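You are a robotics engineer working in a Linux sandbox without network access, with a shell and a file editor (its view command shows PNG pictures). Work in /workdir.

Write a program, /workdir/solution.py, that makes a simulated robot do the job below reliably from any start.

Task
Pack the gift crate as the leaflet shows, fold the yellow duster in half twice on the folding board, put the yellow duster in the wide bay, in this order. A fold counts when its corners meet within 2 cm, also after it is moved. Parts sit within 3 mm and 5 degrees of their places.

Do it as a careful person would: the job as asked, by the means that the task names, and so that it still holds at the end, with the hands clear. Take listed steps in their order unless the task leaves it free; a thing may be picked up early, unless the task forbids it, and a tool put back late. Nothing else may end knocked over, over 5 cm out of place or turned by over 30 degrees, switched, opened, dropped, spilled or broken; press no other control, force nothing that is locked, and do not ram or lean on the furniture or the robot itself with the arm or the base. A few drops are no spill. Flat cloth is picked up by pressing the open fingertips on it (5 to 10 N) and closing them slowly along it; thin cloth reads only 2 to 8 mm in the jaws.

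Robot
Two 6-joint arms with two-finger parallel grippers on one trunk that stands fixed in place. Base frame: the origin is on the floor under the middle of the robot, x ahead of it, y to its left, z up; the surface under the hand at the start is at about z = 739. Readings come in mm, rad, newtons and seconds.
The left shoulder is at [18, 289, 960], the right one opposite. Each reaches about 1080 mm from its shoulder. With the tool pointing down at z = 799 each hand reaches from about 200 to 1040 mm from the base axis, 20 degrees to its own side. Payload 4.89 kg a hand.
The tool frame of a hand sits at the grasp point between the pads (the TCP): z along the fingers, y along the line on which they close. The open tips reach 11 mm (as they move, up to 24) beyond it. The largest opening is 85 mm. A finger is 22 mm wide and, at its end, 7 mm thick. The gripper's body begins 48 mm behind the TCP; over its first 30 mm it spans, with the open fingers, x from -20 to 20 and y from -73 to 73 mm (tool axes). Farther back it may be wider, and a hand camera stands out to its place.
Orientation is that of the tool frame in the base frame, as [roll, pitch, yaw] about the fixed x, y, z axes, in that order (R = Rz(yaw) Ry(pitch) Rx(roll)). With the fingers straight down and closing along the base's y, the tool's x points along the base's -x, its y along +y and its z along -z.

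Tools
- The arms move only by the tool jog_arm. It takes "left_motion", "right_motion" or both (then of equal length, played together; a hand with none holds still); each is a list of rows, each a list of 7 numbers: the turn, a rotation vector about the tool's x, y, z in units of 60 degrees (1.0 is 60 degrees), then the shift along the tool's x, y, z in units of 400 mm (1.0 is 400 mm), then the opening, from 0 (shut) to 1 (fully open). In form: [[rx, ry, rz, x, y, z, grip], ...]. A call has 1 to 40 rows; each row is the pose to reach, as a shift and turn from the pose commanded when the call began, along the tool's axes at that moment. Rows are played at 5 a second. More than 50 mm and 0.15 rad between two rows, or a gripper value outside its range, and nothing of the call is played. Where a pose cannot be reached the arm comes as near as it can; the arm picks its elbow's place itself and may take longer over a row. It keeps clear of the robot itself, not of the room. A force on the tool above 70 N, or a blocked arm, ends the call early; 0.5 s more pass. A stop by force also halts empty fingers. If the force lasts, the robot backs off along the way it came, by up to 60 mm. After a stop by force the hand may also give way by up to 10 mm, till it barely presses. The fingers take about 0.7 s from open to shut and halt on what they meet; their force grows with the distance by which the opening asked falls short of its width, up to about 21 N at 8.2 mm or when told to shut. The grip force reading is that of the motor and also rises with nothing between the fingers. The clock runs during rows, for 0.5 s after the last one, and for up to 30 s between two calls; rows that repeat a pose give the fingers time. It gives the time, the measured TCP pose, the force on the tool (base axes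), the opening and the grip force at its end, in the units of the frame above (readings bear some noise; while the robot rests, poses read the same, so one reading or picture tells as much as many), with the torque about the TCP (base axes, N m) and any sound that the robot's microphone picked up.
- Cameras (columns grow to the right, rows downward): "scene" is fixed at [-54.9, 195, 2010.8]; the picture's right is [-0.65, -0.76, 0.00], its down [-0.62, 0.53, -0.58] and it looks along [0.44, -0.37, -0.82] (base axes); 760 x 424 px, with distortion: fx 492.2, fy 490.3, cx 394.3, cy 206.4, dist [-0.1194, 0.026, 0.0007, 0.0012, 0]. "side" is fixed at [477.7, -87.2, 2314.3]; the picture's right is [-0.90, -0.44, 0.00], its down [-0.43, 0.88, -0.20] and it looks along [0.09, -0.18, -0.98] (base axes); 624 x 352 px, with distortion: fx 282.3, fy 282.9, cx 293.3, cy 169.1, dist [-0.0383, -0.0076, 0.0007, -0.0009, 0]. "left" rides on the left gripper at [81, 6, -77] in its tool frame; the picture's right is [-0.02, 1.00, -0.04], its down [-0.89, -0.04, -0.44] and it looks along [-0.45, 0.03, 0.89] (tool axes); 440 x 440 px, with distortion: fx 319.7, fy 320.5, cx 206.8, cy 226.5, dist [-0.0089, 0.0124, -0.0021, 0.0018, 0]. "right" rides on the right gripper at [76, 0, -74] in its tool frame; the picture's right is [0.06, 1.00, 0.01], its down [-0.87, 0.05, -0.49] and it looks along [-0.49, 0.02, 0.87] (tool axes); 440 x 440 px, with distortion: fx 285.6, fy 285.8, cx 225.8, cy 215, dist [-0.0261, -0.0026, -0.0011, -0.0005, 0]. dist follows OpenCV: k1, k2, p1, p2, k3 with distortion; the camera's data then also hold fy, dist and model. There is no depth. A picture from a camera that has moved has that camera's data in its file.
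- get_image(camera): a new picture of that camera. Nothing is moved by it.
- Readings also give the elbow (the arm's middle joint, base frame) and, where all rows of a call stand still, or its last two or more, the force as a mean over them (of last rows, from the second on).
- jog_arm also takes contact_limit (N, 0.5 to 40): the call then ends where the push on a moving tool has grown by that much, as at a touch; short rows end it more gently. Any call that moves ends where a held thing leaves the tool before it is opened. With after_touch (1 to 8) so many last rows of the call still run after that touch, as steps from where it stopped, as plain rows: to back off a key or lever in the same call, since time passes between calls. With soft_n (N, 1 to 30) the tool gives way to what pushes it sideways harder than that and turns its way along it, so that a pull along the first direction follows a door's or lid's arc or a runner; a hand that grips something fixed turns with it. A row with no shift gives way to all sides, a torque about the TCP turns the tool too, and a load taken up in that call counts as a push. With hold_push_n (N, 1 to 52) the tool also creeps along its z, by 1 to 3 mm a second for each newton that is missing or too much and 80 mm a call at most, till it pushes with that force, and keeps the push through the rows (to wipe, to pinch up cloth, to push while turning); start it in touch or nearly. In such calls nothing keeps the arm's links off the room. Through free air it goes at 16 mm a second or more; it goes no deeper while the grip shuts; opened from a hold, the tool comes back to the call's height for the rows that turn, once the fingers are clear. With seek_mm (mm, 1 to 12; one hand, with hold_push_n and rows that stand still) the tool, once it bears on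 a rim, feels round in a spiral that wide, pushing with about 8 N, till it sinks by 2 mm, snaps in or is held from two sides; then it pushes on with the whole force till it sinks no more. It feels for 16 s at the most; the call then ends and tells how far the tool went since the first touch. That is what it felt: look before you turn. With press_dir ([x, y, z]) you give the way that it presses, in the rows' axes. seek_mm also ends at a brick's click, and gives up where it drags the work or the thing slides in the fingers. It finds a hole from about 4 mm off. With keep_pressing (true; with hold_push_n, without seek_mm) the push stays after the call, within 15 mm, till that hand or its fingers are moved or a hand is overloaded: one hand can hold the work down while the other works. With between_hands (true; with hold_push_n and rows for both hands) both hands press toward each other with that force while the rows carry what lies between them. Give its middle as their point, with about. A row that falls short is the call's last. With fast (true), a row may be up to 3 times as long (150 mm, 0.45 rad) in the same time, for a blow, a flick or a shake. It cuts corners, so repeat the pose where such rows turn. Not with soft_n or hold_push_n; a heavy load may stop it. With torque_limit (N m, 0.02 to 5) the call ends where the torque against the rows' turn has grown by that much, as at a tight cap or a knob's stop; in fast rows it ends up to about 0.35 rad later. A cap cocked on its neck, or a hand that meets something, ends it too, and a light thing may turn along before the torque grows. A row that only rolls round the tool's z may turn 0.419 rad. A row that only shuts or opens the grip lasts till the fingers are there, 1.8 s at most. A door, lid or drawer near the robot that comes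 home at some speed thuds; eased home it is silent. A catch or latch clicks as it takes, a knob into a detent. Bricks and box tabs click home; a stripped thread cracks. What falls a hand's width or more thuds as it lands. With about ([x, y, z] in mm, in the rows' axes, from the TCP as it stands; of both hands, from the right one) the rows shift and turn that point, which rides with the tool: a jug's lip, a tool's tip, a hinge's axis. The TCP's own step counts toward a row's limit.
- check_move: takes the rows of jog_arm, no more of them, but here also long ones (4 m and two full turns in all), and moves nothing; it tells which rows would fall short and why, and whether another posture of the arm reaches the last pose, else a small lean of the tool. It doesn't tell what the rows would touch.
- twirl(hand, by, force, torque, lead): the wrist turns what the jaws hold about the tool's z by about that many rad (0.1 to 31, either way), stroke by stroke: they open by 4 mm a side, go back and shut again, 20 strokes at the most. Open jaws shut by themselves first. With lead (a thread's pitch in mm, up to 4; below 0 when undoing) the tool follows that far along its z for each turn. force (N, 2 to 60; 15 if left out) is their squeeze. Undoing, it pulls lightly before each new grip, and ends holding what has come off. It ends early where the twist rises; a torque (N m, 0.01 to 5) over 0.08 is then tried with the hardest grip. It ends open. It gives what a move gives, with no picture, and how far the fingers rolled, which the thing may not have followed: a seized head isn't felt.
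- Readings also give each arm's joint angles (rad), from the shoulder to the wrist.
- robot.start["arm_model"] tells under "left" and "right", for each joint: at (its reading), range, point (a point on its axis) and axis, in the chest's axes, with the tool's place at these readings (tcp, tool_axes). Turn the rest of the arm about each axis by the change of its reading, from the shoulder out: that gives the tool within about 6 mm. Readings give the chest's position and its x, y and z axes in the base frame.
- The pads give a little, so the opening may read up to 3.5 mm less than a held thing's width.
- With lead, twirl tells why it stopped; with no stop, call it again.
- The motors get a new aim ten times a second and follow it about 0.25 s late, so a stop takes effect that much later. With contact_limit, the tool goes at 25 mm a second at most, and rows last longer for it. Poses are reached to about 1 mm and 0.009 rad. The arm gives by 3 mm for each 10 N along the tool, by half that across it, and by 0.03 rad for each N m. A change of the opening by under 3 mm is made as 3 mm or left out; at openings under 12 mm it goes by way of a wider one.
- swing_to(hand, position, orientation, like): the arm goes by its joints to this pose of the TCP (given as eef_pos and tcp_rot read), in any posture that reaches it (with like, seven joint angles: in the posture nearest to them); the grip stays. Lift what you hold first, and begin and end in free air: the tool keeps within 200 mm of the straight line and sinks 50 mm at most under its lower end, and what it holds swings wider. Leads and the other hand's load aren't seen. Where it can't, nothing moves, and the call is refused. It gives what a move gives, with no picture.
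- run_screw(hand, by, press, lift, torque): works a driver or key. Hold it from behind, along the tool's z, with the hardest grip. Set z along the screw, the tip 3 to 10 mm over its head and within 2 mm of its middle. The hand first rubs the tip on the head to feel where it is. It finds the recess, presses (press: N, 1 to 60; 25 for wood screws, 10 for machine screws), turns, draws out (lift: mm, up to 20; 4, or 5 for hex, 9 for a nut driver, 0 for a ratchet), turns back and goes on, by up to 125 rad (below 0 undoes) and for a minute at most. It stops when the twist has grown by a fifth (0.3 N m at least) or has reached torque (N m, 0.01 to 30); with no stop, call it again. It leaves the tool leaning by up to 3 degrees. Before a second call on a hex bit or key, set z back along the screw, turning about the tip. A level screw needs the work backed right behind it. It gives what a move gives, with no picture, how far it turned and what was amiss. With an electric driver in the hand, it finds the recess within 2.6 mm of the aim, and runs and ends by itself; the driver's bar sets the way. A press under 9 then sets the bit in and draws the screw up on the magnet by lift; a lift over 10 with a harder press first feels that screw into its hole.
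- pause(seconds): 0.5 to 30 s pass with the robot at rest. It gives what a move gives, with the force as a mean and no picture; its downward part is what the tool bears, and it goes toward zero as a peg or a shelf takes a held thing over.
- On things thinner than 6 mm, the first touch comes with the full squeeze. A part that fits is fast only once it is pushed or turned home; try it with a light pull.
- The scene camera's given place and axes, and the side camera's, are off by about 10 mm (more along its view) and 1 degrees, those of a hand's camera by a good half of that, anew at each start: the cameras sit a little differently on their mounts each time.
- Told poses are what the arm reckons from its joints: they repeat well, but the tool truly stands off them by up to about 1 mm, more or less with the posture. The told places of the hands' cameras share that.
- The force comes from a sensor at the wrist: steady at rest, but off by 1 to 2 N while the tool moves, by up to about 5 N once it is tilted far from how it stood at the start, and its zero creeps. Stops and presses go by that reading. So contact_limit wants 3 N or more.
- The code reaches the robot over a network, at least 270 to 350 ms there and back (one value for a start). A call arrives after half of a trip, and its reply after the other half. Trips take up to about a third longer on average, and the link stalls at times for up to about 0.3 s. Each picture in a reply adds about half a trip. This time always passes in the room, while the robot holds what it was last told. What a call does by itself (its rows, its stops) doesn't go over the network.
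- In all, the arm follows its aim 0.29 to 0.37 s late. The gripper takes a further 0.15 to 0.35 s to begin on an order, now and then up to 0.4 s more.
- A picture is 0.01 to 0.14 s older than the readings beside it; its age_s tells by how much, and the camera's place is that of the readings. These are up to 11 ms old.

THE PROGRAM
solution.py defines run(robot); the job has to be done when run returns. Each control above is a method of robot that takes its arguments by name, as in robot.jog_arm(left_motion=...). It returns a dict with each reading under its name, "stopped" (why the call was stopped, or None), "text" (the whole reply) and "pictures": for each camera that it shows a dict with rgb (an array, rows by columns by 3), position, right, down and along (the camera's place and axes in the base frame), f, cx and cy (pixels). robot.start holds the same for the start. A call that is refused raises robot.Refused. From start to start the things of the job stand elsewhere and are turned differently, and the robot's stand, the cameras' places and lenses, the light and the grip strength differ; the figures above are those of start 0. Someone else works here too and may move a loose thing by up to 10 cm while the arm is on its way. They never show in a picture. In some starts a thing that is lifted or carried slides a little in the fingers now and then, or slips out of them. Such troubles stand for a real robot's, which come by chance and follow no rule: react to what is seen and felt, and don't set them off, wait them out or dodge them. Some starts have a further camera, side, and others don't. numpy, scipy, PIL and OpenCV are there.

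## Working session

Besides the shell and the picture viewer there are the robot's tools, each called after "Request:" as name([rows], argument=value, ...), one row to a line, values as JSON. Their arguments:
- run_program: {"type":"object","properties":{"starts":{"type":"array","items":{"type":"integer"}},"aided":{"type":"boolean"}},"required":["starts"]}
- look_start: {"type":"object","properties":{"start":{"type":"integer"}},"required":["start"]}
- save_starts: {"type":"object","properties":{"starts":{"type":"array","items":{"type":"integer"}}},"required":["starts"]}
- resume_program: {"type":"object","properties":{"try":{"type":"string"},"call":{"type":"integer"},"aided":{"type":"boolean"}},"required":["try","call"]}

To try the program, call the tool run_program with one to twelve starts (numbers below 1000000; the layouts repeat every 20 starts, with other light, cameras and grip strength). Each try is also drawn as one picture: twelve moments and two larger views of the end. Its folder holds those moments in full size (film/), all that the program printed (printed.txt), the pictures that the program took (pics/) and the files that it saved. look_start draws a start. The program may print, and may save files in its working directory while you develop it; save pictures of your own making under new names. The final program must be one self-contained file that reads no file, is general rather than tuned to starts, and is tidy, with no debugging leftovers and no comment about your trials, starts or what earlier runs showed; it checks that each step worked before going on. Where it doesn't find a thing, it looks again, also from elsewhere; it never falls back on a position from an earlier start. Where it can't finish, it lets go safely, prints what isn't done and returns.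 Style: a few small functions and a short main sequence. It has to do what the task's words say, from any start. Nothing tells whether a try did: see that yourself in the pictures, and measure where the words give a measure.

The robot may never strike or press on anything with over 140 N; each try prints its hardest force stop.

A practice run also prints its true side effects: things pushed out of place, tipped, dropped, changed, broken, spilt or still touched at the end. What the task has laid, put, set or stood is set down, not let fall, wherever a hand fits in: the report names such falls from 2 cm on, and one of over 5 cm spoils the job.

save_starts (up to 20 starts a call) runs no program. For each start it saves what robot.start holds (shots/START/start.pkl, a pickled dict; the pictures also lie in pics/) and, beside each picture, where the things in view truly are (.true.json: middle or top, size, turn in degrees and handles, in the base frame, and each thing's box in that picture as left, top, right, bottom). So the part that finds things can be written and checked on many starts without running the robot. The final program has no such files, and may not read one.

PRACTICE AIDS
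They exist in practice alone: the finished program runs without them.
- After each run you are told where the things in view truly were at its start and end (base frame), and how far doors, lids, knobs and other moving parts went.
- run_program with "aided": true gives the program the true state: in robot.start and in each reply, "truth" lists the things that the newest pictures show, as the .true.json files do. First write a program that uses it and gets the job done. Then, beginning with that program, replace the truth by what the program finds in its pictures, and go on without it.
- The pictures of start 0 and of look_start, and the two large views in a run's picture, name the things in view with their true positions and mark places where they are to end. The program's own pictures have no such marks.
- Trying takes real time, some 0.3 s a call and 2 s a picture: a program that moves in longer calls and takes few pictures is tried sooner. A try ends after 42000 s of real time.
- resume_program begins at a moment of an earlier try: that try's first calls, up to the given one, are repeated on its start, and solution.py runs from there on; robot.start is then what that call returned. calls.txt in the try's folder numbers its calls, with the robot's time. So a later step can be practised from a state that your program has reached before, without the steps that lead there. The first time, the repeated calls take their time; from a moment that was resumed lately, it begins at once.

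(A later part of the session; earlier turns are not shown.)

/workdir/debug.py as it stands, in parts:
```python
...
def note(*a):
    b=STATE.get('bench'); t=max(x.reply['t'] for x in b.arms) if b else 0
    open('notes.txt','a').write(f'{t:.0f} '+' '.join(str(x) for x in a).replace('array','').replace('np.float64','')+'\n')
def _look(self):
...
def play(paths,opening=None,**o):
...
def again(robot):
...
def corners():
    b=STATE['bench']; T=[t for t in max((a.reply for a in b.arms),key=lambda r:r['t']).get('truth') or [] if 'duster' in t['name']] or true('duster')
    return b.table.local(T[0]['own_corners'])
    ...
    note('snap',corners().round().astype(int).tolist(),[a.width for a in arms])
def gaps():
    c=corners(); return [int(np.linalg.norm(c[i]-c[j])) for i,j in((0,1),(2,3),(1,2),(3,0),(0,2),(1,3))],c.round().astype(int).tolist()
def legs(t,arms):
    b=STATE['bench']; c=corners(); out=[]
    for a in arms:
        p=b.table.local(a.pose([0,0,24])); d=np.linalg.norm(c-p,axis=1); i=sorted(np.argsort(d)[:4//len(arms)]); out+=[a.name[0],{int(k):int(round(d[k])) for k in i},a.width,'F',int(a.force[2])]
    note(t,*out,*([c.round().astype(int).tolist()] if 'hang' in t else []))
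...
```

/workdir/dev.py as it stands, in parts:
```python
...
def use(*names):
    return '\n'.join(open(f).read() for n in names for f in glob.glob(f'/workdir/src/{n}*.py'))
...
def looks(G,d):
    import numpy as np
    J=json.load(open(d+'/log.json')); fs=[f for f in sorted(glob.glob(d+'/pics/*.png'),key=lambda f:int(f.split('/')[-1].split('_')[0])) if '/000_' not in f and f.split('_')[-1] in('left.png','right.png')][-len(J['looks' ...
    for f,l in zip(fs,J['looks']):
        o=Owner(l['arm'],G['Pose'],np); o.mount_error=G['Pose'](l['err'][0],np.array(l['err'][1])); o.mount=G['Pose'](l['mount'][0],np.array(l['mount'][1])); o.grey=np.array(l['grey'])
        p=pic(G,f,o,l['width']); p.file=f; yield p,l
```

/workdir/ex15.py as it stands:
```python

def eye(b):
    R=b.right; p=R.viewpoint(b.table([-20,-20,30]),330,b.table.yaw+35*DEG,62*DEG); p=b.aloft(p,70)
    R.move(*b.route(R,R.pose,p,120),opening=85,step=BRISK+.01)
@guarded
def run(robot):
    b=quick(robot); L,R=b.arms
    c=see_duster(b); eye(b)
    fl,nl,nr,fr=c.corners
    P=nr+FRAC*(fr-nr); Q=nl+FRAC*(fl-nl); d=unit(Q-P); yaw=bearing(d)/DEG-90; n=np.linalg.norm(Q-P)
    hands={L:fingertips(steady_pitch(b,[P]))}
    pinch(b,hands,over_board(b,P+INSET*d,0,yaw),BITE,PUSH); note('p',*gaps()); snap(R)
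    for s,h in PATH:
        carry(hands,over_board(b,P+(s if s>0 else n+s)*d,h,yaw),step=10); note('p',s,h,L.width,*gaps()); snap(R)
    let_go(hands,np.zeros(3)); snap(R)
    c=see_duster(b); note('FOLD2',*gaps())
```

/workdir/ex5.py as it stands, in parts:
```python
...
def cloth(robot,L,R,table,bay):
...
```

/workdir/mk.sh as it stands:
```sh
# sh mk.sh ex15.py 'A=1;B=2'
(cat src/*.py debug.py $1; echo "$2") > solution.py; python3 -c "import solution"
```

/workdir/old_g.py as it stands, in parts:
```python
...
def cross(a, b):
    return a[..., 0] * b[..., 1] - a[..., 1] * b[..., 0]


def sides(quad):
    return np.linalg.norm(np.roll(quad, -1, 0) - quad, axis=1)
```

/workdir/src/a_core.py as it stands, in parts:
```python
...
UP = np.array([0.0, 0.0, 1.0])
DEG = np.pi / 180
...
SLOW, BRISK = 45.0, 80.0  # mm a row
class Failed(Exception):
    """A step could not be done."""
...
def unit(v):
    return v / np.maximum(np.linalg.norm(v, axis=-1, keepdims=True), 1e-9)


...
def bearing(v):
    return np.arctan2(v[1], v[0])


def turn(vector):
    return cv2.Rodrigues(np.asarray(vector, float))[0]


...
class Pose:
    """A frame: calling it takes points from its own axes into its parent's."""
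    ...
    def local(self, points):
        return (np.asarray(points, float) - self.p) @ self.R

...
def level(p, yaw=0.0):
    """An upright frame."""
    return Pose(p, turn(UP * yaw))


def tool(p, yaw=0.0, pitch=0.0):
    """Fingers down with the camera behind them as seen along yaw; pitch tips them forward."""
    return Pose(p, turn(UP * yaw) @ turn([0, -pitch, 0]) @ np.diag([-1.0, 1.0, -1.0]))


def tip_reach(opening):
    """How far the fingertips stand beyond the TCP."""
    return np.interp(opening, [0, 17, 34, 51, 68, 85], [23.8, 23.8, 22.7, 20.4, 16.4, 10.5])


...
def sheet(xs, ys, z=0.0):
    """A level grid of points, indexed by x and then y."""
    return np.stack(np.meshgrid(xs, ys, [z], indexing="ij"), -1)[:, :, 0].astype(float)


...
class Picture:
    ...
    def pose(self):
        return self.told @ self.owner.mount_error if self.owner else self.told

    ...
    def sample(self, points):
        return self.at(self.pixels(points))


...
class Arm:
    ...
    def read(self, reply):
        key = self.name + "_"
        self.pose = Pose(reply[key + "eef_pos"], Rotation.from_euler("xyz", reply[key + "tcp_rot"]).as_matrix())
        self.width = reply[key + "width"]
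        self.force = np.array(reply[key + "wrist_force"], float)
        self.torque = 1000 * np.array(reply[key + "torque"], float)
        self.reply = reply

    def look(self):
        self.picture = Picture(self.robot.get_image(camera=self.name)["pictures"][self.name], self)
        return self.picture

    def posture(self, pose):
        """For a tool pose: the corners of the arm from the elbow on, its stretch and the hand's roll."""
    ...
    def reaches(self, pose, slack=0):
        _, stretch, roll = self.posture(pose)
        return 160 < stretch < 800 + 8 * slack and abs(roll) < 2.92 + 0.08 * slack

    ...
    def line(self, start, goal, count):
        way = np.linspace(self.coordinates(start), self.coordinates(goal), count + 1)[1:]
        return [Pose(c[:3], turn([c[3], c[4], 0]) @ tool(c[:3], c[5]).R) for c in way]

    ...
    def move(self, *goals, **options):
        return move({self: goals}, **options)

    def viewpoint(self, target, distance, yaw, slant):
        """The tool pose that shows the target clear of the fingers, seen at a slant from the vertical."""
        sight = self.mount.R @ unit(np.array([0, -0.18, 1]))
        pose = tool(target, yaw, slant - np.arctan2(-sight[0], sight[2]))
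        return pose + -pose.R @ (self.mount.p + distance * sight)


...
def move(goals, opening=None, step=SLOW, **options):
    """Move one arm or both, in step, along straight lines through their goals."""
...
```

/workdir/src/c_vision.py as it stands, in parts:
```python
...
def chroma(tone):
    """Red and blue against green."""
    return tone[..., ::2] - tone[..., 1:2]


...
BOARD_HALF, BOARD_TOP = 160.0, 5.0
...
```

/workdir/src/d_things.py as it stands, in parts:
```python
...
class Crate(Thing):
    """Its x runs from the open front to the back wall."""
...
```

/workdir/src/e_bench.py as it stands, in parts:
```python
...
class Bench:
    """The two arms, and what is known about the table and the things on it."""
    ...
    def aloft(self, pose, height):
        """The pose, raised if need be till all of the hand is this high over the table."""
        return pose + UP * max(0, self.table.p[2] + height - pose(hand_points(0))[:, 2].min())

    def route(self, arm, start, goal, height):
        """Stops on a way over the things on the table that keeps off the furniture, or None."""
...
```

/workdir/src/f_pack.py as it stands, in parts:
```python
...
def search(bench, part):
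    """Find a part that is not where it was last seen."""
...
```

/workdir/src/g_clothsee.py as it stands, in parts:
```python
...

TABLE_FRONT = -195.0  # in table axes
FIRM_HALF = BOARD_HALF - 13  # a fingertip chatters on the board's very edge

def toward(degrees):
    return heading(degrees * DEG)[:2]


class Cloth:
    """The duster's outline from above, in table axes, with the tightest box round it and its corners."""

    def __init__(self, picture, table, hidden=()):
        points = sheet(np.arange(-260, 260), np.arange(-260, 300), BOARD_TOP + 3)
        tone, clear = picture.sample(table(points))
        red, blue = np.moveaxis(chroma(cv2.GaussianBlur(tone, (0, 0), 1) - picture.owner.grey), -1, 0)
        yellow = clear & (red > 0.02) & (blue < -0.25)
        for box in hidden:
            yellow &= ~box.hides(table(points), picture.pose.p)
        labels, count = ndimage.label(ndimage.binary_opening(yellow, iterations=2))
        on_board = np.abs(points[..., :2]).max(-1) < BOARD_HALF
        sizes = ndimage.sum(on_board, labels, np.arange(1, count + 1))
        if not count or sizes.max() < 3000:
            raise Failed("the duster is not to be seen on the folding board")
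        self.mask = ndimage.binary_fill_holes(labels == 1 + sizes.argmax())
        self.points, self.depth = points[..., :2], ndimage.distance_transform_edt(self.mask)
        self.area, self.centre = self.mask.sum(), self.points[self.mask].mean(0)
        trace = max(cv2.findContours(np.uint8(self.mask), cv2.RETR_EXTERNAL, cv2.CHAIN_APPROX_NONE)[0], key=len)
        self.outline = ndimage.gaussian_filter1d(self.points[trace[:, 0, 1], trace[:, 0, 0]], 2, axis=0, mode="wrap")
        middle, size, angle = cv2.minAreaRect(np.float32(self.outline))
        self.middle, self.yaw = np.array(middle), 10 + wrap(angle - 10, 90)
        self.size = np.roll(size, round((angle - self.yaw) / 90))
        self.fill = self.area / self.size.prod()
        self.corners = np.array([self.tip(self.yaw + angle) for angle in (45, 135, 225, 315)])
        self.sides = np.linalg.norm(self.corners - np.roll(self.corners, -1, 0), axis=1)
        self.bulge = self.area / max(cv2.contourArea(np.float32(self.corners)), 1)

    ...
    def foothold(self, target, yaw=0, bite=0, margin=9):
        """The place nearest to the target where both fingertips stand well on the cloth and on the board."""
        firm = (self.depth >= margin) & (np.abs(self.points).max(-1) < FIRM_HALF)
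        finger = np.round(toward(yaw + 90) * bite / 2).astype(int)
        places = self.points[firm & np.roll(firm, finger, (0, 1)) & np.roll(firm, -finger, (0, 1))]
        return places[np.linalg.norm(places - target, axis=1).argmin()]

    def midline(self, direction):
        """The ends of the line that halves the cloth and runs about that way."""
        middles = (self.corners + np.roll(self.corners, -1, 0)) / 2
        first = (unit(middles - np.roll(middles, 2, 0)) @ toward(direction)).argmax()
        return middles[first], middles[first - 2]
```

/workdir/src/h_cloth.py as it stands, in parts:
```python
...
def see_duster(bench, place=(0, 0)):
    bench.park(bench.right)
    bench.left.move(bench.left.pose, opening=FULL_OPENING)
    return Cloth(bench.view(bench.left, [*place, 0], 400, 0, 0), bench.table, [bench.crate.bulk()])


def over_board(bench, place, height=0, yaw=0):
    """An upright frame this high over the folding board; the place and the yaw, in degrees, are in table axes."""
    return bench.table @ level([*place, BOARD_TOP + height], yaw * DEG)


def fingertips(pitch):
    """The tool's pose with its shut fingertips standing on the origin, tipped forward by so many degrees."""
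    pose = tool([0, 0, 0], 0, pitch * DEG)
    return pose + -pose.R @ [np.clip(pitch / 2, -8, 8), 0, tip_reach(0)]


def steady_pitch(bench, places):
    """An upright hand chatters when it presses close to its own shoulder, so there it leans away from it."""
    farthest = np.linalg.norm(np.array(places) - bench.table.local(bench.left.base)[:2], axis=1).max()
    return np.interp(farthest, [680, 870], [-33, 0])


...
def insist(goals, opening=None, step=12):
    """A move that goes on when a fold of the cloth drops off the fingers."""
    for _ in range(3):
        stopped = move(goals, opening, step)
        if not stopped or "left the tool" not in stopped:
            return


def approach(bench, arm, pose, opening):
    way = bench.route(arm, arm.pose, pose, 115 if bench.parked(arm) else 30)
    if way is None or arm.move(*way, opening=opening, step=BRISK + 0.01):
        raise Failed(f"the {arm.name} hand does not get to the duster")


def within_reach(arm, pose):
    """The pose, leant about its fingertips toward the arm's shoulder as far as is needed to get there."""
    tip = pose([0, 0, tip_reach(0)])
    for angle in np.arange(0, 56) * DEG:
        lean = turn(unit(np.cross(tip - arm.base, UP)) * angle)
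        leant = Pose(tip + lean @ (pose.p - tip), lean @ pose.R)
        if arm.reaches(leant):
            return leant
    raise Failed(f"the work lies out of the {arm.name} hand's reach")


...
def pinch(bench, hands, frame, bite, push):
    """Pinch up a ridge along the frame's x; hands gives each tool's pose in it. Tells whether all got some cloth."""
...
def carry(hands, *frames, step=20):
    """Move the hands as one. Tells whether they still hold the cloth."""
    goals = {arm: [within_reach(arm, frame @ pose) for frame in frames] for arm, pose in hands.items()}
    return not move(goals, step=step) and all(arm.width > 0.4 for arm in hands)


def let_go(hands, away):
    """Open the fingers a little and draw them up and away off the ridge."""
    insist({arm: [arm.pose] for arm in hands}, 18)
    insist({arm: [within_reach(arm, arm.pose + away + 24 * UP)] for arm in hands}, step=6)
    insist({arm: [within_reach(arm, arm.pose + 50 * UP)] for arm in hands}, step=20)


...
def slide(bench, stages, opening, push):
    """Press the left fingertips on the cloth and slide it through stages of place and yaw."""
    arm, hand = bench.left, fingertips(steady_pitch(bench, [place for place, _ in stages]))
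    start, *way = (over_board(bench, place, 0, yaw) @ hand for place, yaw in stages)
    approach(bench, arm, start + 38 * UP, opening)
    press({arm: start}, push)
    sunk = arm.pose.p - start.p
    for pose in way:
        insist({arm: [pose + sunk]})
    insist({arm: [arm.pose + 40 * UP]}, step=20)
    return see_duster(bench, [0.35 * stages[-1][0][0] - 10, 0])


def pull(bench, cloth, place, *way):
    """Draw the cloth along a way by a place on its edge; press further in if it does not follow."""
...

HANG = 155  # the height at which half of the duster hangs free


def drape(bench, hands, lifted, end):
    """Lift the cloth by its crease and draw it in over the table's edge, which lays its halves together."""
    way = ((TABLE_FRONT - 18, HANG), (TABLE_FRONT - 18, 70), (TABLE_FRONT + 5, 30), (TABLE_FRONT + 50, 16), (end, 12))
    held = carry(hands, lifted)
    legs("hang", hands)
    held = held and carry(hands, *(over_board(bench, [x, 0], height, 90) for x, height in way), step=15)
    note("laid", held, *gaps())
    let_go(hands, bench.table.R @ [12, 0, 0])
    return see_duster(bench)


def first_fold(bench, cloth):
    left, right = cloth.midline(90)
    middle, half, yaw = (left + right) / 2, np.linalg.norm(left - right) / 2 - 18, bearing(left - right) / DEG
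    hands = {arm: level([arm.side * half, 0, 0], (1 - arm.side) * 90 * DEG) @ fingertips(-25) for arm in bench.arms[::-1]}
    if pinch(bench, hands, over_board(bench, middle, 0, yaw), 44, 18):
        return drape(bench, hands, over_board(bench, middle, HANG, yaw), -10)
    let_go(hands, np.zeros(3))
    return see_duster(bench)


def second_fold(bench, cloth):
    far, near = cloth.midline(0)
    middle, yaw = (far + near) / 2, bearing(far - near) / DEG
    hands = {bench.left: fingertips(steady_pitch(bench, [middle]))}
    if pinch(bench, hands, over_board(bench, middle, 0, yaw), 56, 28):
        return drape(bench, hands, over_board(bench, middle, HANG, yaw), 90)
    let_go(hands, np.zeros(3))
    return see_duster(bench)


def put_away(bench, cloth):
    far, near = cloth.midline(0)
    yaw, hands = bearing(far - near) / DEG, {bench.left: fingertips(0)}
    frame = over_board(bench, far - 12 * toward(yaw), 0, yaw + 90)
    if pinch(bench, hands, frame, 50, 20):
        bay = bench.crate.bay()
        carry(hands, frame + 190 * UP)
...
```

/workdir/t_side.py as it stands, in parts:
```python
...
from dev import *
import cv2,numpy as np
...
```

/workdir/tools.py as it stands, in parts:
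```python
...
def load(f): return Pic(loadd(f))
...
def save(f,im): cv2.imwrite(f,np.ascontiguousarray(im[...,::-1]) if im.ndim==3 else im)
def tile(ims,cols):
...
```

```bash
cd /workdir && cp src/h_cloth.py old4_h_cloth.py && python3 - <<'E'
s=open('/workdir/src/h_cloth.py').read()
i=s.index('HANG = 155')
s=s[:i]+'''HANG = 155  # the height at which half of the duster hangs free
OVERHANG = 34  # of the once folded duster, past the crate's wall


def square_up(bench, cloth):
    """Slide the flat cloth to where both hands get at it and the left one presses steadily."""
    goal = np.array([np.clip(bench.table.local(bench.left.base)[0] + 490, -28, 60), 0])
    if (np.abs(cloth.middle - goal) < [18, 14]).all() and abs(cloth.yaw) < 8:
        return cloth
    grip = cloth.foothold(cloth.middle + 80 * toward(cloth.yaw), cloth.yaw, 88)
    lever = level([*cloth.middle, 0], cloth.yaw * DEG).local([*grip, 0])[:2]
    return slide(bench, [(grip, cloth.yaw), (goal + lever, 0)], 80, 14)


def bay_rim(bench, x):
    """A point on the inner edge of the bay's left wall, as a place and a height over the board."""
    crate = bench.crate
    point = bench.table.local(crate.pose(crate.scale * np.array([x, Crate.WIDTH - Crate.WALL, Crate.RIM])))
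    return point[:2], point[2] - BOARD_TOP


def drape(bench, hands, half):
    """Draw the hanging cloth in over the table's edge, which lays its halves together, one end on the crate's wall."""
    (end, _), rise = bay_rim(bench, 8)
    y, slope = bay_rim(bench, -56)[0][1] - OVERHANG + half - 2, np.arcsin(rise / 2 / half)
    way = ((TABLE_FRONT - 35, HANG, 30), (TABLE_FRONT - 35, 40, 30), (TABLE_FRONT + 5, 26, 30),
           (TABLE_FRONT + 60, 18, 20), (end, 14, 0))
    return carry(hands, *(over_board(bench, [x, y], height + rise / 2, 90) @ Pose(np.zeros(3), turn([0, slope, 0]))
                          @ rolled(roll) for x, height, roll in way), step=15)


def first_fold(bench, cloth):
    left, right = cloth.midline(90)
    middle, half, yaw = (left + right) / 2, np.linalg.norm(left - right) / 2, bearing(left - right) / DEG
    hands = {arm: level([arm.side * (half - 18), 0, 0], (1 - arm.side) * 90 * DEG) @ fingertips(-25)
             for arm in bench.arms[::-1]}
    if pinch(bench, hands, over_board(bench, middle, 0, yaw), 44, 18):
        held = carry(hands, over_board(bench, middle, HANG + 20, yaw))
        legs("hang", hands)
        held = held and drape(bench, hands, half)
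        note("laid", held, *gaps())
        if not held: return
    let_go(hands, bench.table.R @ [8, 0, 0])
    return see_duster(bench, [-40, -110])


def overhang(bench):
    """The middle of the edge that juts over the crate's wall into the bay, in table axes."""
    crate, picture = bench.crate, bench.left.picture
    points = crate.pose(crate.scale * sheet(np.arange(-136, 26), np.arange(84, 10, -1), Crate.RIM + 2))
    tone, clear = picture.sample(points)
    blue = chroma(cv2.GaussianBlur(tone, (0, 0), 1) - picture.owner.grey)[..., 1]
    note("blue", np.percentile(blue, [5, 15, 30, 50, 70, 90]))
    yellow = ndimage.binary_opening(clear & (blue < np.percentile(blue, [5, 80]).mean()), iterations=2)
    reach = yellow.sum(1)
    rows = np.flatnonzero(reach > 8)
    ends = bench.table.local(points[rows, reach[rows] - 1])[:, :2]
    note("overhang", len(rows), reach[rows][::15] - 3)
    return np.array([ends[:, 0].mean(), np.median(ends[:, 1])])


def jaws(bench, place, height, yaw, roll, opening):
    """The hand rolled to the right by so many degrees, with its right fingertip at the place."""
    return over_board(bench, place, height, yaw) @ rolled(roll) @ tool([0, opening / 2, tip_reach(opening)])


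def second_fold(bench, cloth):
    """Take the end that lies on the crate's wall by its faces and turn it over onto the other end, like a page."""
    arm, edge = bench.left, overhang(bench)
    place, height = bay_rim(bench, bench.crate.pose.local(bench.table([*edge, 0]))[0] / bench.crate.scale)
    place = np.array([edge[0], place[1] - 6])
    approach(bench, arm, jaws(bench, place - [0, 45], height + 15, 0, 52, 65), 65)
    arm.move(*(jaws(bench, place - [0, back], height - down, 0, 52, 65) for back, down in ((45, 27), (0, 27), (0, 1))), step=12)
    widths = np.linspace(65, 0, 8)[1:]
    arm.play([jaws(bench, place, height - 1, 0, 52, width) for width in widths], widths)
    arm.move(arm.pose, arm.pose)
    note("took", arm.width, place - edge, *gaps())
    far, near = cloth.corners[:2]
    yaw = bearing(far - near) / DEG
    goal = (far + near) / 2 - (place[1] - edge[1]) * toward(yaw + 90)
    for share, above, roll in TURN:
        arm.move(jaws(bench, place + share * (goal - place), above, share * yaw, roll, 0), step=10)
        note("p", share, arm.width, *gaps()); watch()
    insist({arm: [arm.pose]}, 16)
    insist({arm: [arm.pose @ Pose([0, 0, -35]), arm.pose @ Pose([0, 0, -40]) + 30 * UP]}, step=6); watch()
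    return see_duster(bench, [-40, -40])


def put_away(bench, cloth):
    pass
'''
s=s.replace('''    """The pose, leant about its fingertips toward the arm's shoulder as far as is needed to get there."""
    tip = pose([0, 0, tip_reach(0)])
    for angle in np.arange(0, 56) * DEG:
        lean = turn(unit(np.cross(tip - arm.base, UP)) * angle)
        leant = Pose(tip + lean @ (pose.p - tip), lean @ pose.R)
        if arm.reaches(leant):''','''    """The pose, leant about its fingertips toward the arm's shoulder or away from it, as far as is needed."""
    tip = pose([0, 0, tip_reach(0)])
    axis = unit(np.cross(tip - arm.base, UP)) * np.sign(np.linalg.norm(tip - arm.base) - 600)
    for angle in np.arange(0, 56) * DEG:
        leant = Pose(tip, turn(axis * angle)) @ (pose + -tip)
        if arm.reaches(leant) and arm.posture(leant)[1] > 200:''')
s=s.replace('''def steady_pitch(''','''def rolled(degrees):
    return Pose(np.zeros(3), turn([degrees * DEG, 0, 0]))


def steady_pitch(''')
open('/workdir/src/h_cloth.py','w').write(s)
s=open('/workdir/debug.py').read()
s=s.replace("def gaps():",'''def watch():
    b=STATE['bench']
    if STATE.get('eye'): b.right.look()
def eye(b,target=(-60,-100,30),dist=480,yaw=55,slant=60):
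    R=b.right; p=R.viewpoint(b.table(target),dist,b.table.yaw+yaw*DEG,slant*DEG); p=b.aloft(p,110)
    R.move(*b.route(R,R.pose,p,130),opening=85,step=BRISK+.01); STATE['eye']=1
def gaps():''')
open('/workdir/debug.py','w').write(s)
E
cat > ex20.py <<'E'

@guarded
def run(robot):
    b=again(robot); L,R=b.arms
    c=square_up(b,see_duster(b))
    c=first_fold(b,c); note('FOLD1',*gaps()); eye(b); watch()
    c=second_fold(b,c); note('FOLD2',*gaps())
E
sh mk.sh ex20.py 'TURN=((.2,60,20),(.45,68,-20),(.75,45,-45),(1,18,-52))'; tail -2 runs/046_start{53,42,37,38,43,48}/calls.txt
```

```text
tail: option used in invalid context -- 2
```

Request:
resume_program(try="046_start53", call=371, aided=true)

```text
start 53: the program ran to its end; ended at 795 s after 43 calls; force stops 0; side effects: none; picture: runs/047_start53/film.png
truly, at the start (base frame, mm): long pale divider middle [829.0, 63.0, 772.0], turned -77.0 degrees; short dark divider middle [761.0, 48.0, 772.0], turned -77.0 degrees; long pale divider middle [727.0, 40.0, 772.0], turned 103.0 degrees; short dark divider middle [795.0, 55.0, 772.0], turned -77.0 degrees; name board middle [863.0, 71.0, 772.0], turned 103.0 degrees; feed bottle middle [584.0, -3.0, 792.0], turned 75.0 degrees; twine spool middle [658.0, -40.0, 780.0], turned 153.0 degrees; oil bottle middle [597.0, -100.0, 792.0], turned 27.0 degrees; seedling pot middle [533.0, -33.0, 779.0], turned -76.0 degrees; wax jar middle [559.0, 80.0, 779.0], turned -110.0 degrees; seedling pot middle [660.0, 96.0, 779.0], turned 20.0 degrees; yellow duster middle [571.0, 527.0, 769.0], its own corners [[622.0, 634.0, 770.0], [665.0, 566.0, 757.0], [501.0, 420.0, 753.0], [473.0, 575.0, 753.0]], 37% lying open; folding board top [583.0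, 531.0, 752.0], turned -77.0 degrees; wide bay top [562.0, 227.0, 753.0], turned -79.0 degrees; gift crate middle [621.0, 238.0, 771.0], turned -79.0 degrees
truly, at the end (base frame, mm): long pale divider middle [652.0, 244.0, 773.0], turned -79.0 degrees; short dark divider middle [710.0, 226.0, 773.0], turned 11.0 degrees; long pale divider middle [710.0, 255.0, 773.0], turned 101.0 degrees; short dark divider middle [700.0, 282.0, 773.0], turned 11.0 degrees; name board middle [477.0, 213.0, 773.0], turned 101.0 degrees; feed bottle middle [728.0, 317.0, 798.0], turned 99.0 degrees; twine spool middle [740.0, 260.0, 786.0], turned -177.0 degrees; oil bottle middle [750.0, 205.0, 798.0], turned 56.0 degrees; seedling pot middle [670.0, 306.0, 785.0], turned 10.0 degrees; wax jar middle [681.0, 249.0, 785.0], turned -145.0 degrees; seedling pot middle [691.0, 195.0, 785.0], turned 11.0 degrees; yellow duster middle [553.0, 395.0, 767.0], its own corners [[551.0, 280.0, 754.0], [507.0, 292.0, 783.0], [469.0, 521.0, 753.0], [463.0, 482.0, 753.0]], 44% lying open; folding board top [583.0, 531.0, 752.0], turned -77.0 degrees; wide bay top [562.0, 227.0, 753.0], turned -79.0 degrees; gift crate middle [621.0, 238.0, 771.0], turned -79.0 degrees
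```

```bash
cd /workdir; cut -c1-190 runs/047*/notes.txt | grep -v 'snap\|None'; python3 t_side.py 0.93 9 047
```

```text
711   see 0.94 [272. 261.] 1.061 -2 [261 253 241 256]
728   load 2 [16. -4.] [19.  2.]
728 pressed r {0: 124, 1: 112} 45.1 F 15 l {2: 132, 3: 131} 44.8 F 19
731 shut r {0: 101, 1: 97} 1.9 F 15 l {2: 93, 3: 118} 1.9 F 17
733 pinched [1.9, 1.9]
735 hang r {0: 93, 1: 104} 1.9 F -1 l {2: 110, 3: 122} 1.9 F 0 [[-29, -139, 101], [-21, -110, 81], [-19, 142, 78], [0, 120, 63]]
744 laid True [67, 43, 237, 231, 263, 199] [[-63, -243, 8], [-122, -219, 29], [-109, 17, 6], [-130, -22, 6]]
758   see 0.44 [134. 210.] 1.061 -2 [113 207 132 197]
758 FOLD1 [54, 39, 234, 220, 254, 197] [[-87, -237, 7], [-128, -216, 36], [-115, 16, 6], [-129, -21, 6]]
762 blue [-1.01 -0.87 -0.35 -0.33 -0.32 -0.28]
762 overhang 120 [ 6 21 21 20 19 20 23 25]
765 >> left hand OOR: row 5 (row 5: the arm would meet the other arm; short by 8.0 mm and 0.035 rad)
766 !! left the arm fell short [ 11.51 -39.75  21.99] move second_fold
766 >> left hand OOR: row 1 (row 1: the arm would meet the other arm; short by 10.0 mm and 0.0 rad)
768 !! left the arm fell short [-1.22  8.32 28.28] second_fold run
768 >> left hand OOR: row 1 (row 1: the arm would meet the other arm; short by 15.0 mm and 0.017 rad)
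770 took 0.0 [ 0.   13.31] [54, 39, 234, 220, 254, 197] [[-87, -237, 7], [-128, -216, 36], [-115, 16, 6], [-129, -21, 6]]
772 p 0.2 0.0 [54, 39, 234, 220, 254, 197] [[-87, -237, 7], [-128, -216, 36], [-115, 16, 6], [-129, -21, 6]]
775 p 0.45 0.0 [54, 39, 234, 220, 254, 197] [[-87, -237, 7], [-128, -216, 36], [-115, 16, 6], [-129, -21, 6]]
778 p 0.75 0.0 [54, 39, 234, 220, 254, 197] [[-87, -237, 7], [-128, -216, 36], [-115, 16, 6], [-129, -21, 6]]
781 p 1 0.0 [54, 39, 234, 220, 254, 197] [[-87, -237, 7], [-128, -216, 36], [-115, 16, 6], [-129, -21, 6]]
794   see 0.44 [131. 209.] 1.071 -2 [113 206 129 195]
794 FOLD2 [54, 39, 234, 220, 254, 197] [[-87, -237, 7], [-128, -216, 36], [-115, 16, 6], [-129, -21, 6]]
```

View /workdir/v/a.png

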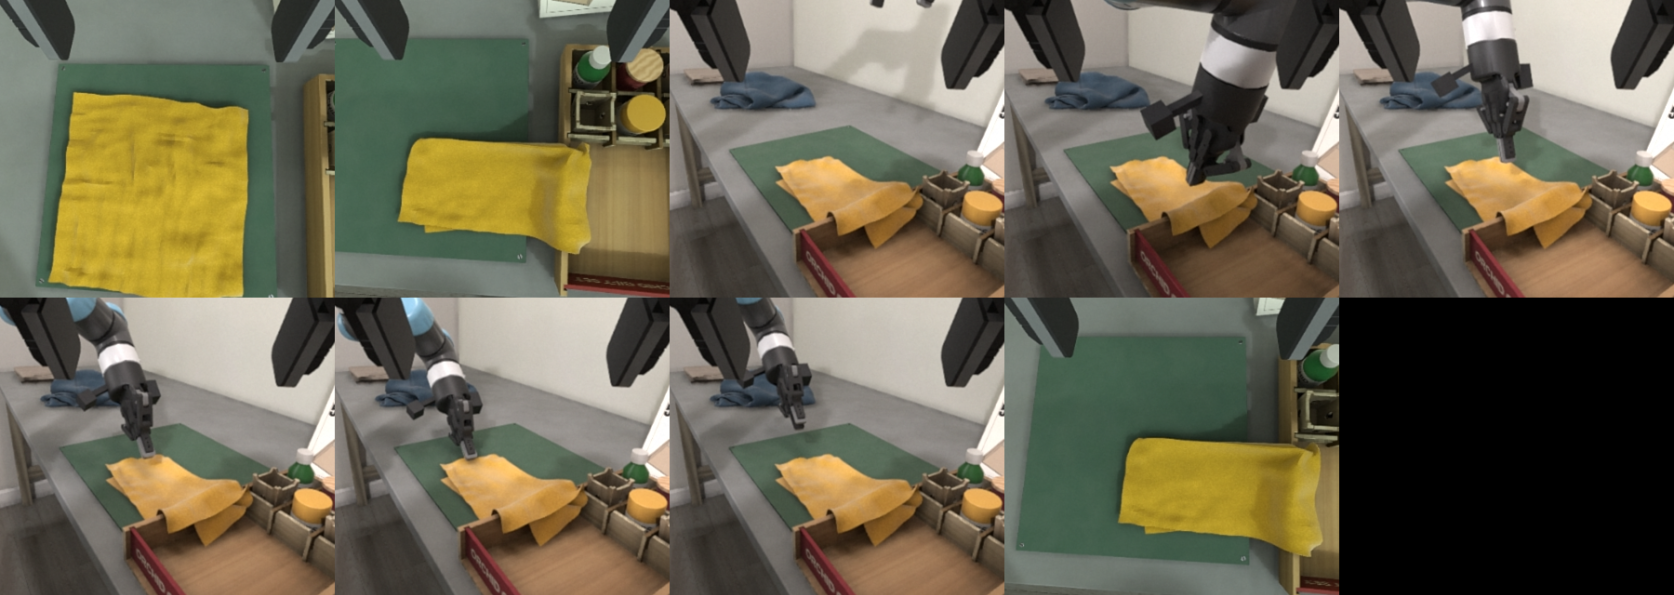

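```bash
cd /workdir
cat > ex21.py <<'E'

def jaw(b,place,height,roll,w,cam,lean):
    return over_board(b,place,height,0)@Pose([0,0,0],turn([0,-roll*DEG,0]))@level([w/2,0,0],-cam*90*DEG)@fingertips(cam*lean)@Pose([0,0,tip_reach(0)-tip_reach(w)])
@guarded
def run(robot):
    import pickle,re
    b=Bench(robot); L,R=b.arms; R.move(R.rest); L.move(tool(L.base+[380,150,0],90*DEG),step=BRISK); out=[]
    for s,t in sorted(pickle.load(open('/workdir/cal/tables.pkl','rb')).values(),key=lambda v:v[0]):
        b.table=level(t[:3],t[3]); line=[]
        for lean,roll in((45,45),(60,45)):
            for y in(112,150,190,230):
                P=[L.pose]+[jaw(b,[x,y],h,r,w,-1,lean) for x,h,r,w in((-200,100,0,65),(-236,25,roll,65),(-226,-35,roll,65),(-201,-35,roll,65),(-201,-3,roll,0))]
                Q=[p for a,c in zip(P,P[1:]) for p in L.line(a,c,5)]
                txt=robot.check_move(left_motion=L.rows(Q,[65]*25))['text']; out.append(txt)
                st=min(L.posture(p)[1] for p in P[1:]); m=re.search(r'row (\d+)',txt)
                line.append('%3d%s'%(st,('B' if 'body' in txt else 'x')+m.group(1).ljust(2) if m else '.  '))
            line.append('|')
        note('%2d'%s,*line)
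    open('texts.txt','w').write('\n'.join(out))
E
sh mk.sh ex21.py ''
```

```text
(no output)
```

Request:
run_program(starts=[0], aided=true)

```text
start 0: the program ran to its end; ended at 49 s after 162 calls; force stops 0; side effects: none; picture: runs/048_start0/film.png
truly, at the start (base frame, mm): long pale divider middle [762.0, -275.0, 763.0], turned -96.0 degrees; short dark divider middle [695.0, -268.0, 763.0], turned -96.0 degrees; long pale divider middle [797.0, -271.0, 763.0], turned -97.0 degrees; short dark divider middle [727.0, -279.0, 763.0], turned -98.0 degrees; name board middle [661.0, -264.0, 763.0], turned -96.0 degrees; feed bottle middle [501.0, -171.0, 782.0], turned 104.0 degrees; twine spool middle [476.0, -328.0, 770.0], turned -69.0 degrees; oil bottle middle [625.0, -371.0, 782.0], turned 167.0 degrees; seedling pot middle [588.0, -196.0, 770.0], turned 156.0 degrees; wax jar middle [718.0, -384.0, 769.0], turned -3.0 degrees; seedling pot middle [526.0, -274.0, 770.0], turned 149.0 degrees; yellow duster middle [656.0, 206.0, 759.0], its own corners [[726.0, 296.0, 768.0], [745.0, 225.0, 744.0], [578.0, 151.0, 744.0], [647.0, 267.0, 749.0]], 32% lying open; folding board top [682.0, 247.0, 744.0], turned -96.0 degrees; wide bay top [579.0, -21.0, 744.0], turned -107.0 degrees; gift crate middle [634.0, -38.0, 762.0], turned -107.0 degrees
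truly, at the end (base frame, mm): long pale divider middle [762.0, -275.0, 763.0], turned -96.0 degrees; short dark divider middle [695.0, -268.0, 763.0], turned -96.0 degrees; long pale divider middle [797.0, -271.0, 763.0], turned -97.0 degrees; short dark divider middle [727.0, -279.0, 763.0], turned -98.0 degrees; name board middle [661.0, -264.0, 763.0], turned -96.0 degrees; feed bottle middle [501.0, -171.0, 782.0], turned 104.0 degrees; twine spool middle [476.0, -328.0, 770.0], turned -69.0 degrees; oil bottle middle [625.0, -371.0, 782.0], turned 167.0 degrees; seedling pot middle [588.0, -196.0, 770.0], turned 156.0 degrees; wax jar middle [718.0, -384.0, 769.0], turned -3.0 degrees; seedling pot middle [526.0, -274.0, 770.0], turned 149.0 degrees; yellow duster middle [656.0, 206.0, 759.0], its own corners [[726.0, 296.0, 768.0], [745.0, 225.0, 744.0], [578.0, 151.0, 744.0], [647.0, 267.0, 749.0]], 32% lying open; folding board top [682.0, 247.0, 744.0], turned -96.0 degrees; wide bay top [579.0, -21.0, 744.0], turned -107.0 degrees; blue work shorts middle [771.0, 759.0, 765.0], its own corners (two of the hem, then the upper outer ends) [[819.0, 710.0, 740.0], [811.0, 818.0, 740.0], [808.0, 814.0, 778.0], [846.0, 762.0, 740.0]], the middle of its top edge [781.0, 846.0, 770.0], 25% lying open
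```

```bash
cd /workdir && cat runs/048*/notes.txt; sed 's/[0-9.]\+/N/g' runs/048*/texts.txt | cut -c1-200 | sort | uniq -c | sort -rn | head -6
```

```text
4  0 230.   257.   288.   321.   | 316.   343.   373.   405.   |
4  1 191.   212.   239.   268.   | 274.   298.   325.   354.   |
4  2 218.   258.   300.   341.   | 288.   327.   368.   409.   |
4  3 155B8  196.   238.   279.   | 230.   269.   309.   350.   |
4  4 161.   193.   227.   263.   | 245.   275.   309.   343.   |
4  5 202.   238.   277.   316.   | 279.   314.   352.   390.   |
4  6 176.   203.   234.   266.   | 262.   289.   318.   349.   |
4  7 252.   274.   301.   330.   | 335.   360.   387.   416.   |
4  8 169B9  208.   248.   288.   | 245.   282.   321.   360.   |
4  9 174.   210.   248.   287.   | 251.   286.   323.   361.   |
4 10 217.   252.   289.   326.   | 297.   330.   366.   403.   |
4 11 159.   187.   218.   251.   | 246.   273.   303.   335.   |
4 12 216.   251.   289.   328.   | 294.   328.   365.   403.   |
4 13 251.   286.   323.   361.   | 328.   362.   399.   436.   |
4 14 213.   247.   284.   322.   | 292.   325.   361.   398.   |
4 15 166.   194.   226.   259.   | 252.   279.   309.   341.   |
4 16 102B9  130B10 162.   195.   | 188.   215.   245.   278.   |
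4 17 148.   170.   197.   227.   | 231.   256.   283.   312.   |
4 18 126B9  163B10 203.   242.   | 206.   241.   279.   317.   |
4 19 177.   202.   230.   261.   | 263.   288.   316.   346.   |
    154 every row is in reach
      1 left hand would fall short: row N, N, N, N, N, N, N, N, N, N, N, N, N, N, N, N, N, N (row N: the arm would meet the robot's body; short by N mm and N rad; no clear posture reaches the last pose from h
      1 left hand would fall short: row N, N, N, N, N, N, N, N, N, N, N, N, N, N, N, N, N (row N: the arm would meet the robot's body; short by N mm and N rad; no clear posture reaches the last pose from here
      1 left hand would fall short: row N, N, N, N, N, N, N, N, N, N, N, N, N, N, N, N, N (row N: the arm would meet the robot's body; short by N mm and N rad; another posture of the arm reaches the last pose
      1 left hand would fall short: row N, N, N, N, N, N, N, N, N, N, N, N, N, N, N, N (row N: the arm would meet the robot's body; short by N mm and N rad; no clear posture reaches the last pose from here; i
      1 left hand would fall short: row N, N, N, N, N (row N: the arm would meet the robot's body; short by N mm and N rad; another posture of the arm reaches the last pose)
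```

```bash
cd /workdir; cat > t_front.py <<'E'
from dev import *
exec(use('a_','b_','c_','g_'))
seen=set()
for d in sorted(glob.glob('runs/046*')+glob.glob('runs/038*')+glob.glob('runs/039*')+glob.glob('runs/037*'))[::-1]:
    s=int(d.split('start')[1])%20
    if s in seen: continue
    seen.add(s)
    for p,l in looks(globals(),d):
        if 'see_duster' not in l['by']: continue
        table=level(l['table'][:3],l['table'][3]); out=[]
        for y in(-120,0,120,200):
            xs=np.arange(-215,-172,.5); t,c=p.sample(table(sheet(xs,np.arange(y-15,y+15),0))); g=np.abs(np.gradient(t.mean(1),axis=0)).sum(1)
            out.append(xs[g.argmax()] if c.all() else None)
        print(s,*out); break
E
python3 t_front.py
```

```text
13 None None None None
8 None None None None
7 None None None None
6 -203.5 None None None
3 None None None None
2 None None None -205.0
18 None None None None
17 None None -204.5 -204.5
12 None None None None
0 None None None None
9 None None None None
5 -203.5 -203.5 -205.0 -206.0
4 None None None None
11 None None None None
1 None None None None
10 None None None None
```

```bash
cd /workdir && cat > t_front.py <<'E'
from dev import *
exec(use('a_','b_','c_','g_'))
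seen=set(); ims=[]
for d in sorted(glob.glob('runs/046*')+glob.glob('runs/033*')+glob.glob('runs/030*'))[::-1]:
    s=int(d.split('start')[1])%20
    if s in seen: continue
    seen.add(s); LL=list(looks(globals(),d)); l=LL[-1][1]; table=level(l['table'][:3],l['table'][3]); res={0:[],1:[]}
    for p,l in LL[:16]:
        p.owner.mount_error=[q for q,m in LL if m['arm']==l['arm']][-1].owner.mount_error
        for y in(-300,-120,0,120):
            xs=np.arange(-212,-180,.5); t,c=p.sample(table(sheet(xs,np.arange(y-15,y+15),0))); g=np.abs(np.gradient(t.mean(1),axis=0)).sum(1)
            if c.all():
                e=table.local(p.pose.p); res[int(e[0]>-200)].append(xs[g.argmax()])
                if y==-120 and len(ims)<12: ims.append(np.uint8(np.clip(np.exp(p.sample(table(sheet(np.arange(-150,-250,-.5),np.arange(-90,-150,-.5),0)))[0])-12,0,255)))
    print(s,{k:(len(v),np.median(v)) for k,v in res.items() if v})
save('v/a.png',tile(ims,12))
E
python3 t_front.py | sed 's/np.float64//g'
```

```text
13 {1: (4, (-204.25))}
8 {1: (3, (-204.5))}
7 {1: (12, (-204.5))}
6 {1: (10, (-204.0))}
3 {1: (3, (-204.5))}
2 {1: (6, (-203.75))}
18 {1: (5, (-205.0))}
17 {1: (12, (-204.5))}
12 {1: (6, (-204.0))}
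10 {1: (10, (-204.5))}
9 {1: (10, (-204.5))}
1 {1: (11, (-200.5))}
11 {1: (11, (-201.5))}
5 {1: (2, (-204.5))}
4 {1: (4, (-208.25))}
0 {1: (10, (-205.5))}
```

View /workdir/v/a.png

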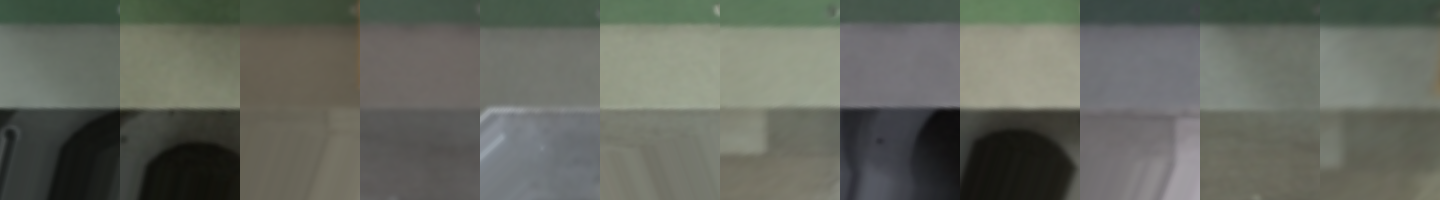

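```bash
cd /workdir; cp src/h_cloth.py old5_h_cloth.py && python3 - <<'E'
s=open('/workdir/src/g_clothsee.py').read()
s=s.replace('''TABLE_FRONT = -195.0  # in table axes
''','')
s=s.replace('''class Cloth:''','''def table_front(picture, table):
    """The x of the table's front edge."""
    xs = np.arange(-230, -175, 0.5)
    tone, clear = picture.sample(table(sheet(xs, np.arange(-150, 200))))
    step = np.abs(np.gradient(cv2.blur(tone, (15, 1)), axis=0)).sum(-1)
    return xs[np.median(step * clear, axis=1).argmax()]


class Cloth:''')
s=s.replace("np.arange(-260, 260), np.arange(-260, 300)","np.arange(-280, 280), np.arange(-260, 340)")
open('/workdir/src/g_clothsee.py','w').write(s)
s=open('/workdir/src/h_cloth.py').read()
i=s.index('HANG = 155')
s=s[:i]+'''OVERHANG = 32  # how far an edge is slid past the table's, to be taken by its faces
SLANT = 48  # of the jaws as they take it, in degrees


def offer(bench, cloth, direction, y):
    """Slide the cloth till the edge that faces that way juts squarely over the table's, about this y."""
    for _ in range(4):
        near, far = cloth.midline(direction)
        yaw, goal = bearing(far - near) / DEG, np.array([bench.front - OVERHANG, y])
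        note("offer", near - goal, round(yaw))
        if abs(yaw) < 4 and (np.abs(near - goal - [3, 0]) < [9, 15]).all():
            return cloth
        grip = cloth.foothold(near + (-FIRM_HALF + 12 - goal[0]) * toward(yaw), yaw, 80)
        lever = level([*near, 0], yaw * DEG).local([*grip, 0])[:2]
        stages = [(grip, yaw), (goal + lever - [10, 0], 0), (goal + lever, 0)]
        cloth, direction = slide(bench, stages, 72, 12), 180
    raise Failed("the duster does not come to the table's edge")


def jaws(bench, arm, place, height, slant, opening=0, yaw=0):
    """A hand that leans out to its own side and slants back by so many degrees, with its near fingertip at the place."""
    frame = over_board(bench, place, height, yaw) @ Pose(np.zeros(3), turn([0, -slant * DEG, 0]))
    hand = level([opening / 2, 0, 0], arm.side * 90 * DEG) @ fingertips(-45)
    return frame @ hand @ Pose([0, 0, tip_reach(0) - tip_reach(opening)])


def take_edge(bench, ys):
    """Take the jutting edge by its faces; ys tells where each hand does. Returns the fingertips' places."""
    x, wide = bench.front - 5, 75
    for arm, y in ys.items():
        approach(bench, arm, jaws(bench, arm, [x - 42, y], 20, 25, wide), wide)
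    way = ((36, -45), (0, -45), (0, -4))
    move({arm: [jaws(bench, arm, [x - out, y], height, SLANT, wide) for out, height in way] for arm, y in ys.items()}, step=12)
    watch()
    widths = np.r_[np.linspace(wide, 0, 9)[1:], 0, 0]
    play({arm: [jaws(bench, arm, [x, y], -4, SLANT, width) for width in widths] for arm, y in ys.items()}, widths)
    note("took", [arm.width for arm in ys], *gaps()); watch()
    return {arm: np.array([x, y]) for arm, y in ys.items()}


def turn_over(bench, starts, goals):
    """Carry the held edge over like a page, so that the lower half stays put, and let go."""
    for share, height, slant in TURN:
        move({arm: [within_reach(arm, jaws(bench, arm, start + share * (goals[arm] - start), height, slant))]
              for arm, start in starts.items()}, step=10)
        note("p", share, [arm.width for arm in starts], *gaps())
    watch()
    insist({arm: [arm.pose] for arm in starts}, 16)
    insist({arm: [within_reach(arm, jaws(bench, arm, goal + [22, 0], 40, TURN[-1][2]))] for arm, goal in goals.items()}, step=5)
    insist({arm: [within_reach(arm, arm.pose + 50 * UP)] for arm in starts}, step=20)
    watch()
    return see_duster(bench, [-60, np.mean(list(goals.values()), 0)[1]])


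def first_fold(bench, cloth):
    depths = cloth.sides[[0, 2]]
    cloth = offer(bench, cloth, 180, 85)
    far_left, near_left, near_right, far_right = cloth.corners
    starts = take_edge(bench, {bench.left: near_left[1] - 32, bench.right: near_right[1] + 32})
    goals = {arm: far - [depth - (far[0] - starts[arm][0]), 32 * arm.side]
             for arm, far, depth in zip(bench.arms, (far_left, far_right), depths)}
    return turn_over(bench, starts, goals)


def second_fold(bench, cloth):
    left, right = cloth.midline(90)
    length, along = np.linalg.norm(left - right), unit(left - right)
    yaw = bearing(along) / DEG
    cloth = pull(bench, cloth, right, [70, -60], [20, -90], [-FIRM_HALF, -50])
    cloth = offer(bench, cloth, 200, -30)
    near, far = cloth.midline(180)
    starts = take_edge(bench, {bench.right: near[1]})
    return turn_over(bench, starts, {bench.right: far - [length - (far[0] - starts[bench.right][0]), 0]})


def put_away(bench, cloth):
    pass
'''
s=s.replace('''    return see_duster(bench, [0.35 * stages[-1][0][0] - 10, 0])''','''    return see_duster(bench, np.multiply(stages[-1][0], [0.45, 0.35]) - [25, 0])''')
s=s.replace('''def rolled(degrees):
    return Pose(np.zeros(3), turn([degrees * DEG, 0, 0]))


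''','')
open('/workdir/src/h_cloth.py','w').write(s)
s=open('/workdir/debug.py').read()
s=s.replace("if STATE.get('eye'): b.right.look()","for a in STATE.get('eye',()): a.look()")
open('/workdir/debug.py','w').write(s)
E
cat > ex20.py <<'E'

@guarded
def run(robot):
    b=again(robot); L,R=b.arms; STATE['eye']=[L,R]
    c=see_duster(b,[-70,0]); b.front=table_front(L.picture,b.table); note('front',b.front)
    c=first_fold(b,c); note('FOLD1',*gaps())
E
sh mk.sh ex20.py 'TURN=((.2,48,20),(.5,84,-10),(.8,52,-30),(1,20,-35))'
```

```text
(no output)
```

Request:
resume_program(try="046_start53", call=371, aided=true)

```text
start 53: the program ran to its end; ended at 788 s after 50 calls; force stops 0; side effects: none; picture: runs/049_start53/film.png
truly, at the start (base frame, mm): long pale divider middle [829.0, 63.0, 772.0], turned -77.0 degrees; short dark divider middle [761.0, 48.0, 772.0], turned -77.0 degrees; long pale divider middle [727.0, 40.0, 772.0], turned 103.0 degrees; short dark divider middle [795.0, 55.0, 772.0], turned -77.0 degrees; name board middle [863.0, 71.0, 772.0], turned 103.0 degrees; feed bottle middle [584.0, -3.0, 792.0], turned 75.0 degrees; twine spool middle [658.0, -40.0, 780.0], turned 153.0 degrees; oil bottle middle [597.0, -100.0, 792.0], turned 27.0 degrees; seedling pot middle [533.0, -33.0, 779.0], turned -76.0 degrees; wax jar middle [559.0, 80.0, 779.0], turned -110.0 degrees; seedling pot middle [660.0, 96.0, 779.0], turned 20.0 degrees; yellow duster middle [571.0, 527.0, 769.0], its own corners [[622.0, 634.0, 770.0], [665.0, 566.0, 757.0], [501.0, 420.0, 753.0], [473.0, 575.0, 753.0]], 37% lying open; folding board top [583.0, 531.0, 752.0], turned -77.0 degrees; wide bay top [562.0, 227.0, 753.0], turned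 -79.0 degrees; gift crate middle [621.0, 238.0, 771.0], turned -79.0 degrees
truly, at the end (base frame, mm): long pale divider middle [652.0, 244.0, 773.0], turned -79.0 degrees; short dark divider middle [710.0, 226.0, 773.0], turned 11.0 degrees; long pale divider middle [710.0, 255.0, 773.0], turned 101.0 degrees; short dark divider middle [700.0, 282.0, 773.0], turned 11.0 degrees; name board middle [477.0, 213.0, 773.0], turned 101.0 degrees; feed bottle middle [728.0, 317.0, 798.0], turned 99.0 degrees; twine spool middle [740.0, 260.0, 786.0], turned -177.0 degrees; oil bottle middle [750.0, 205.0, 798.0], turned 56.0 degrees; seedling pot middle [670.0, 306.0, 785.0], turned 10.0 degrees; wax jar middle [681.0, 249.0, 785.0], turned -145.0 degrees; seedling pot middle [691.0, 195.0, 785.0], turned 11.0 degrees; yellow duster middle [389.0, 570.0, 705.0], its own corners [[501.0, 472.0, 754.0], [402.0, 445.0, 604.0], [340.0, 690.0, 598.0], [450.0, 712.0, 748.0]], 45% lying open; folding board top [583.0, 531.0, 752.0], turned -77.0 degrees; wide bay top [562.0, 227.0, 753.0], turned -79.0 degrees; gift crate middle [621.0, 238.0, 771.0], turned -79.0 degrees
```

```bash
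cd /workdir; cut -c1-190 runs/049*/notes.txt | grep -v 'snap\|None'; python3 t_side.py 0.78 12 049
```

```text
711   see 0.94 [273. 261.] 1.067 -2 [262 252 241 255]
711 front -205.0
711 offer [ 86.83 -71.61] -2
722   load 2 [12.  0.]
728 !! left stopped in row 2 (left hand): the held thing left the tool; the commanded pose is now the measured one [-0.1 -0.2 -3.3] insist slide
732   see 0.8 [233. 256.] 1.046 -4 [229 247 203 245]
732 offer [30.77 -3.59] -4
742   load 1 [14.  2.]
746 !! left stopped in row 2 (left hand): the held thing left the tool; the commanded pose is now the measured one [ 0.7  0.3 -1.6] insist slide
750   see 0.69 [193. 260.] 1.029 0 [189 253 177 247]
750 offer [30.28 -0.5 ] 0
760   load 1 [13. -0.]
764 !! left stopped in row 2 (left hand): the held thing left the tool; the commanded pose is now the measured one [ 0.   0.  -2.8] insist slide
768   see 0.56 [151. 255.] 1.05 0 [146 248 142 247]
768 offer [33.76 -2.5 ] 1
777   load 1 [13.  1.]
781 !! left stopped in row 1 (left hand): the held thing left the tool; the commanded pose is now the measured one [-3.07 -0.52  0.1 ] insist slide
787   see 0.45 [116. 256.] 1.05 0 [112 250 109 246]
787 CRASH [('run', 1609), ('first_fold', 1476), ('offer', 1436)] Failed("the duster does not come to the table's edge")
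```

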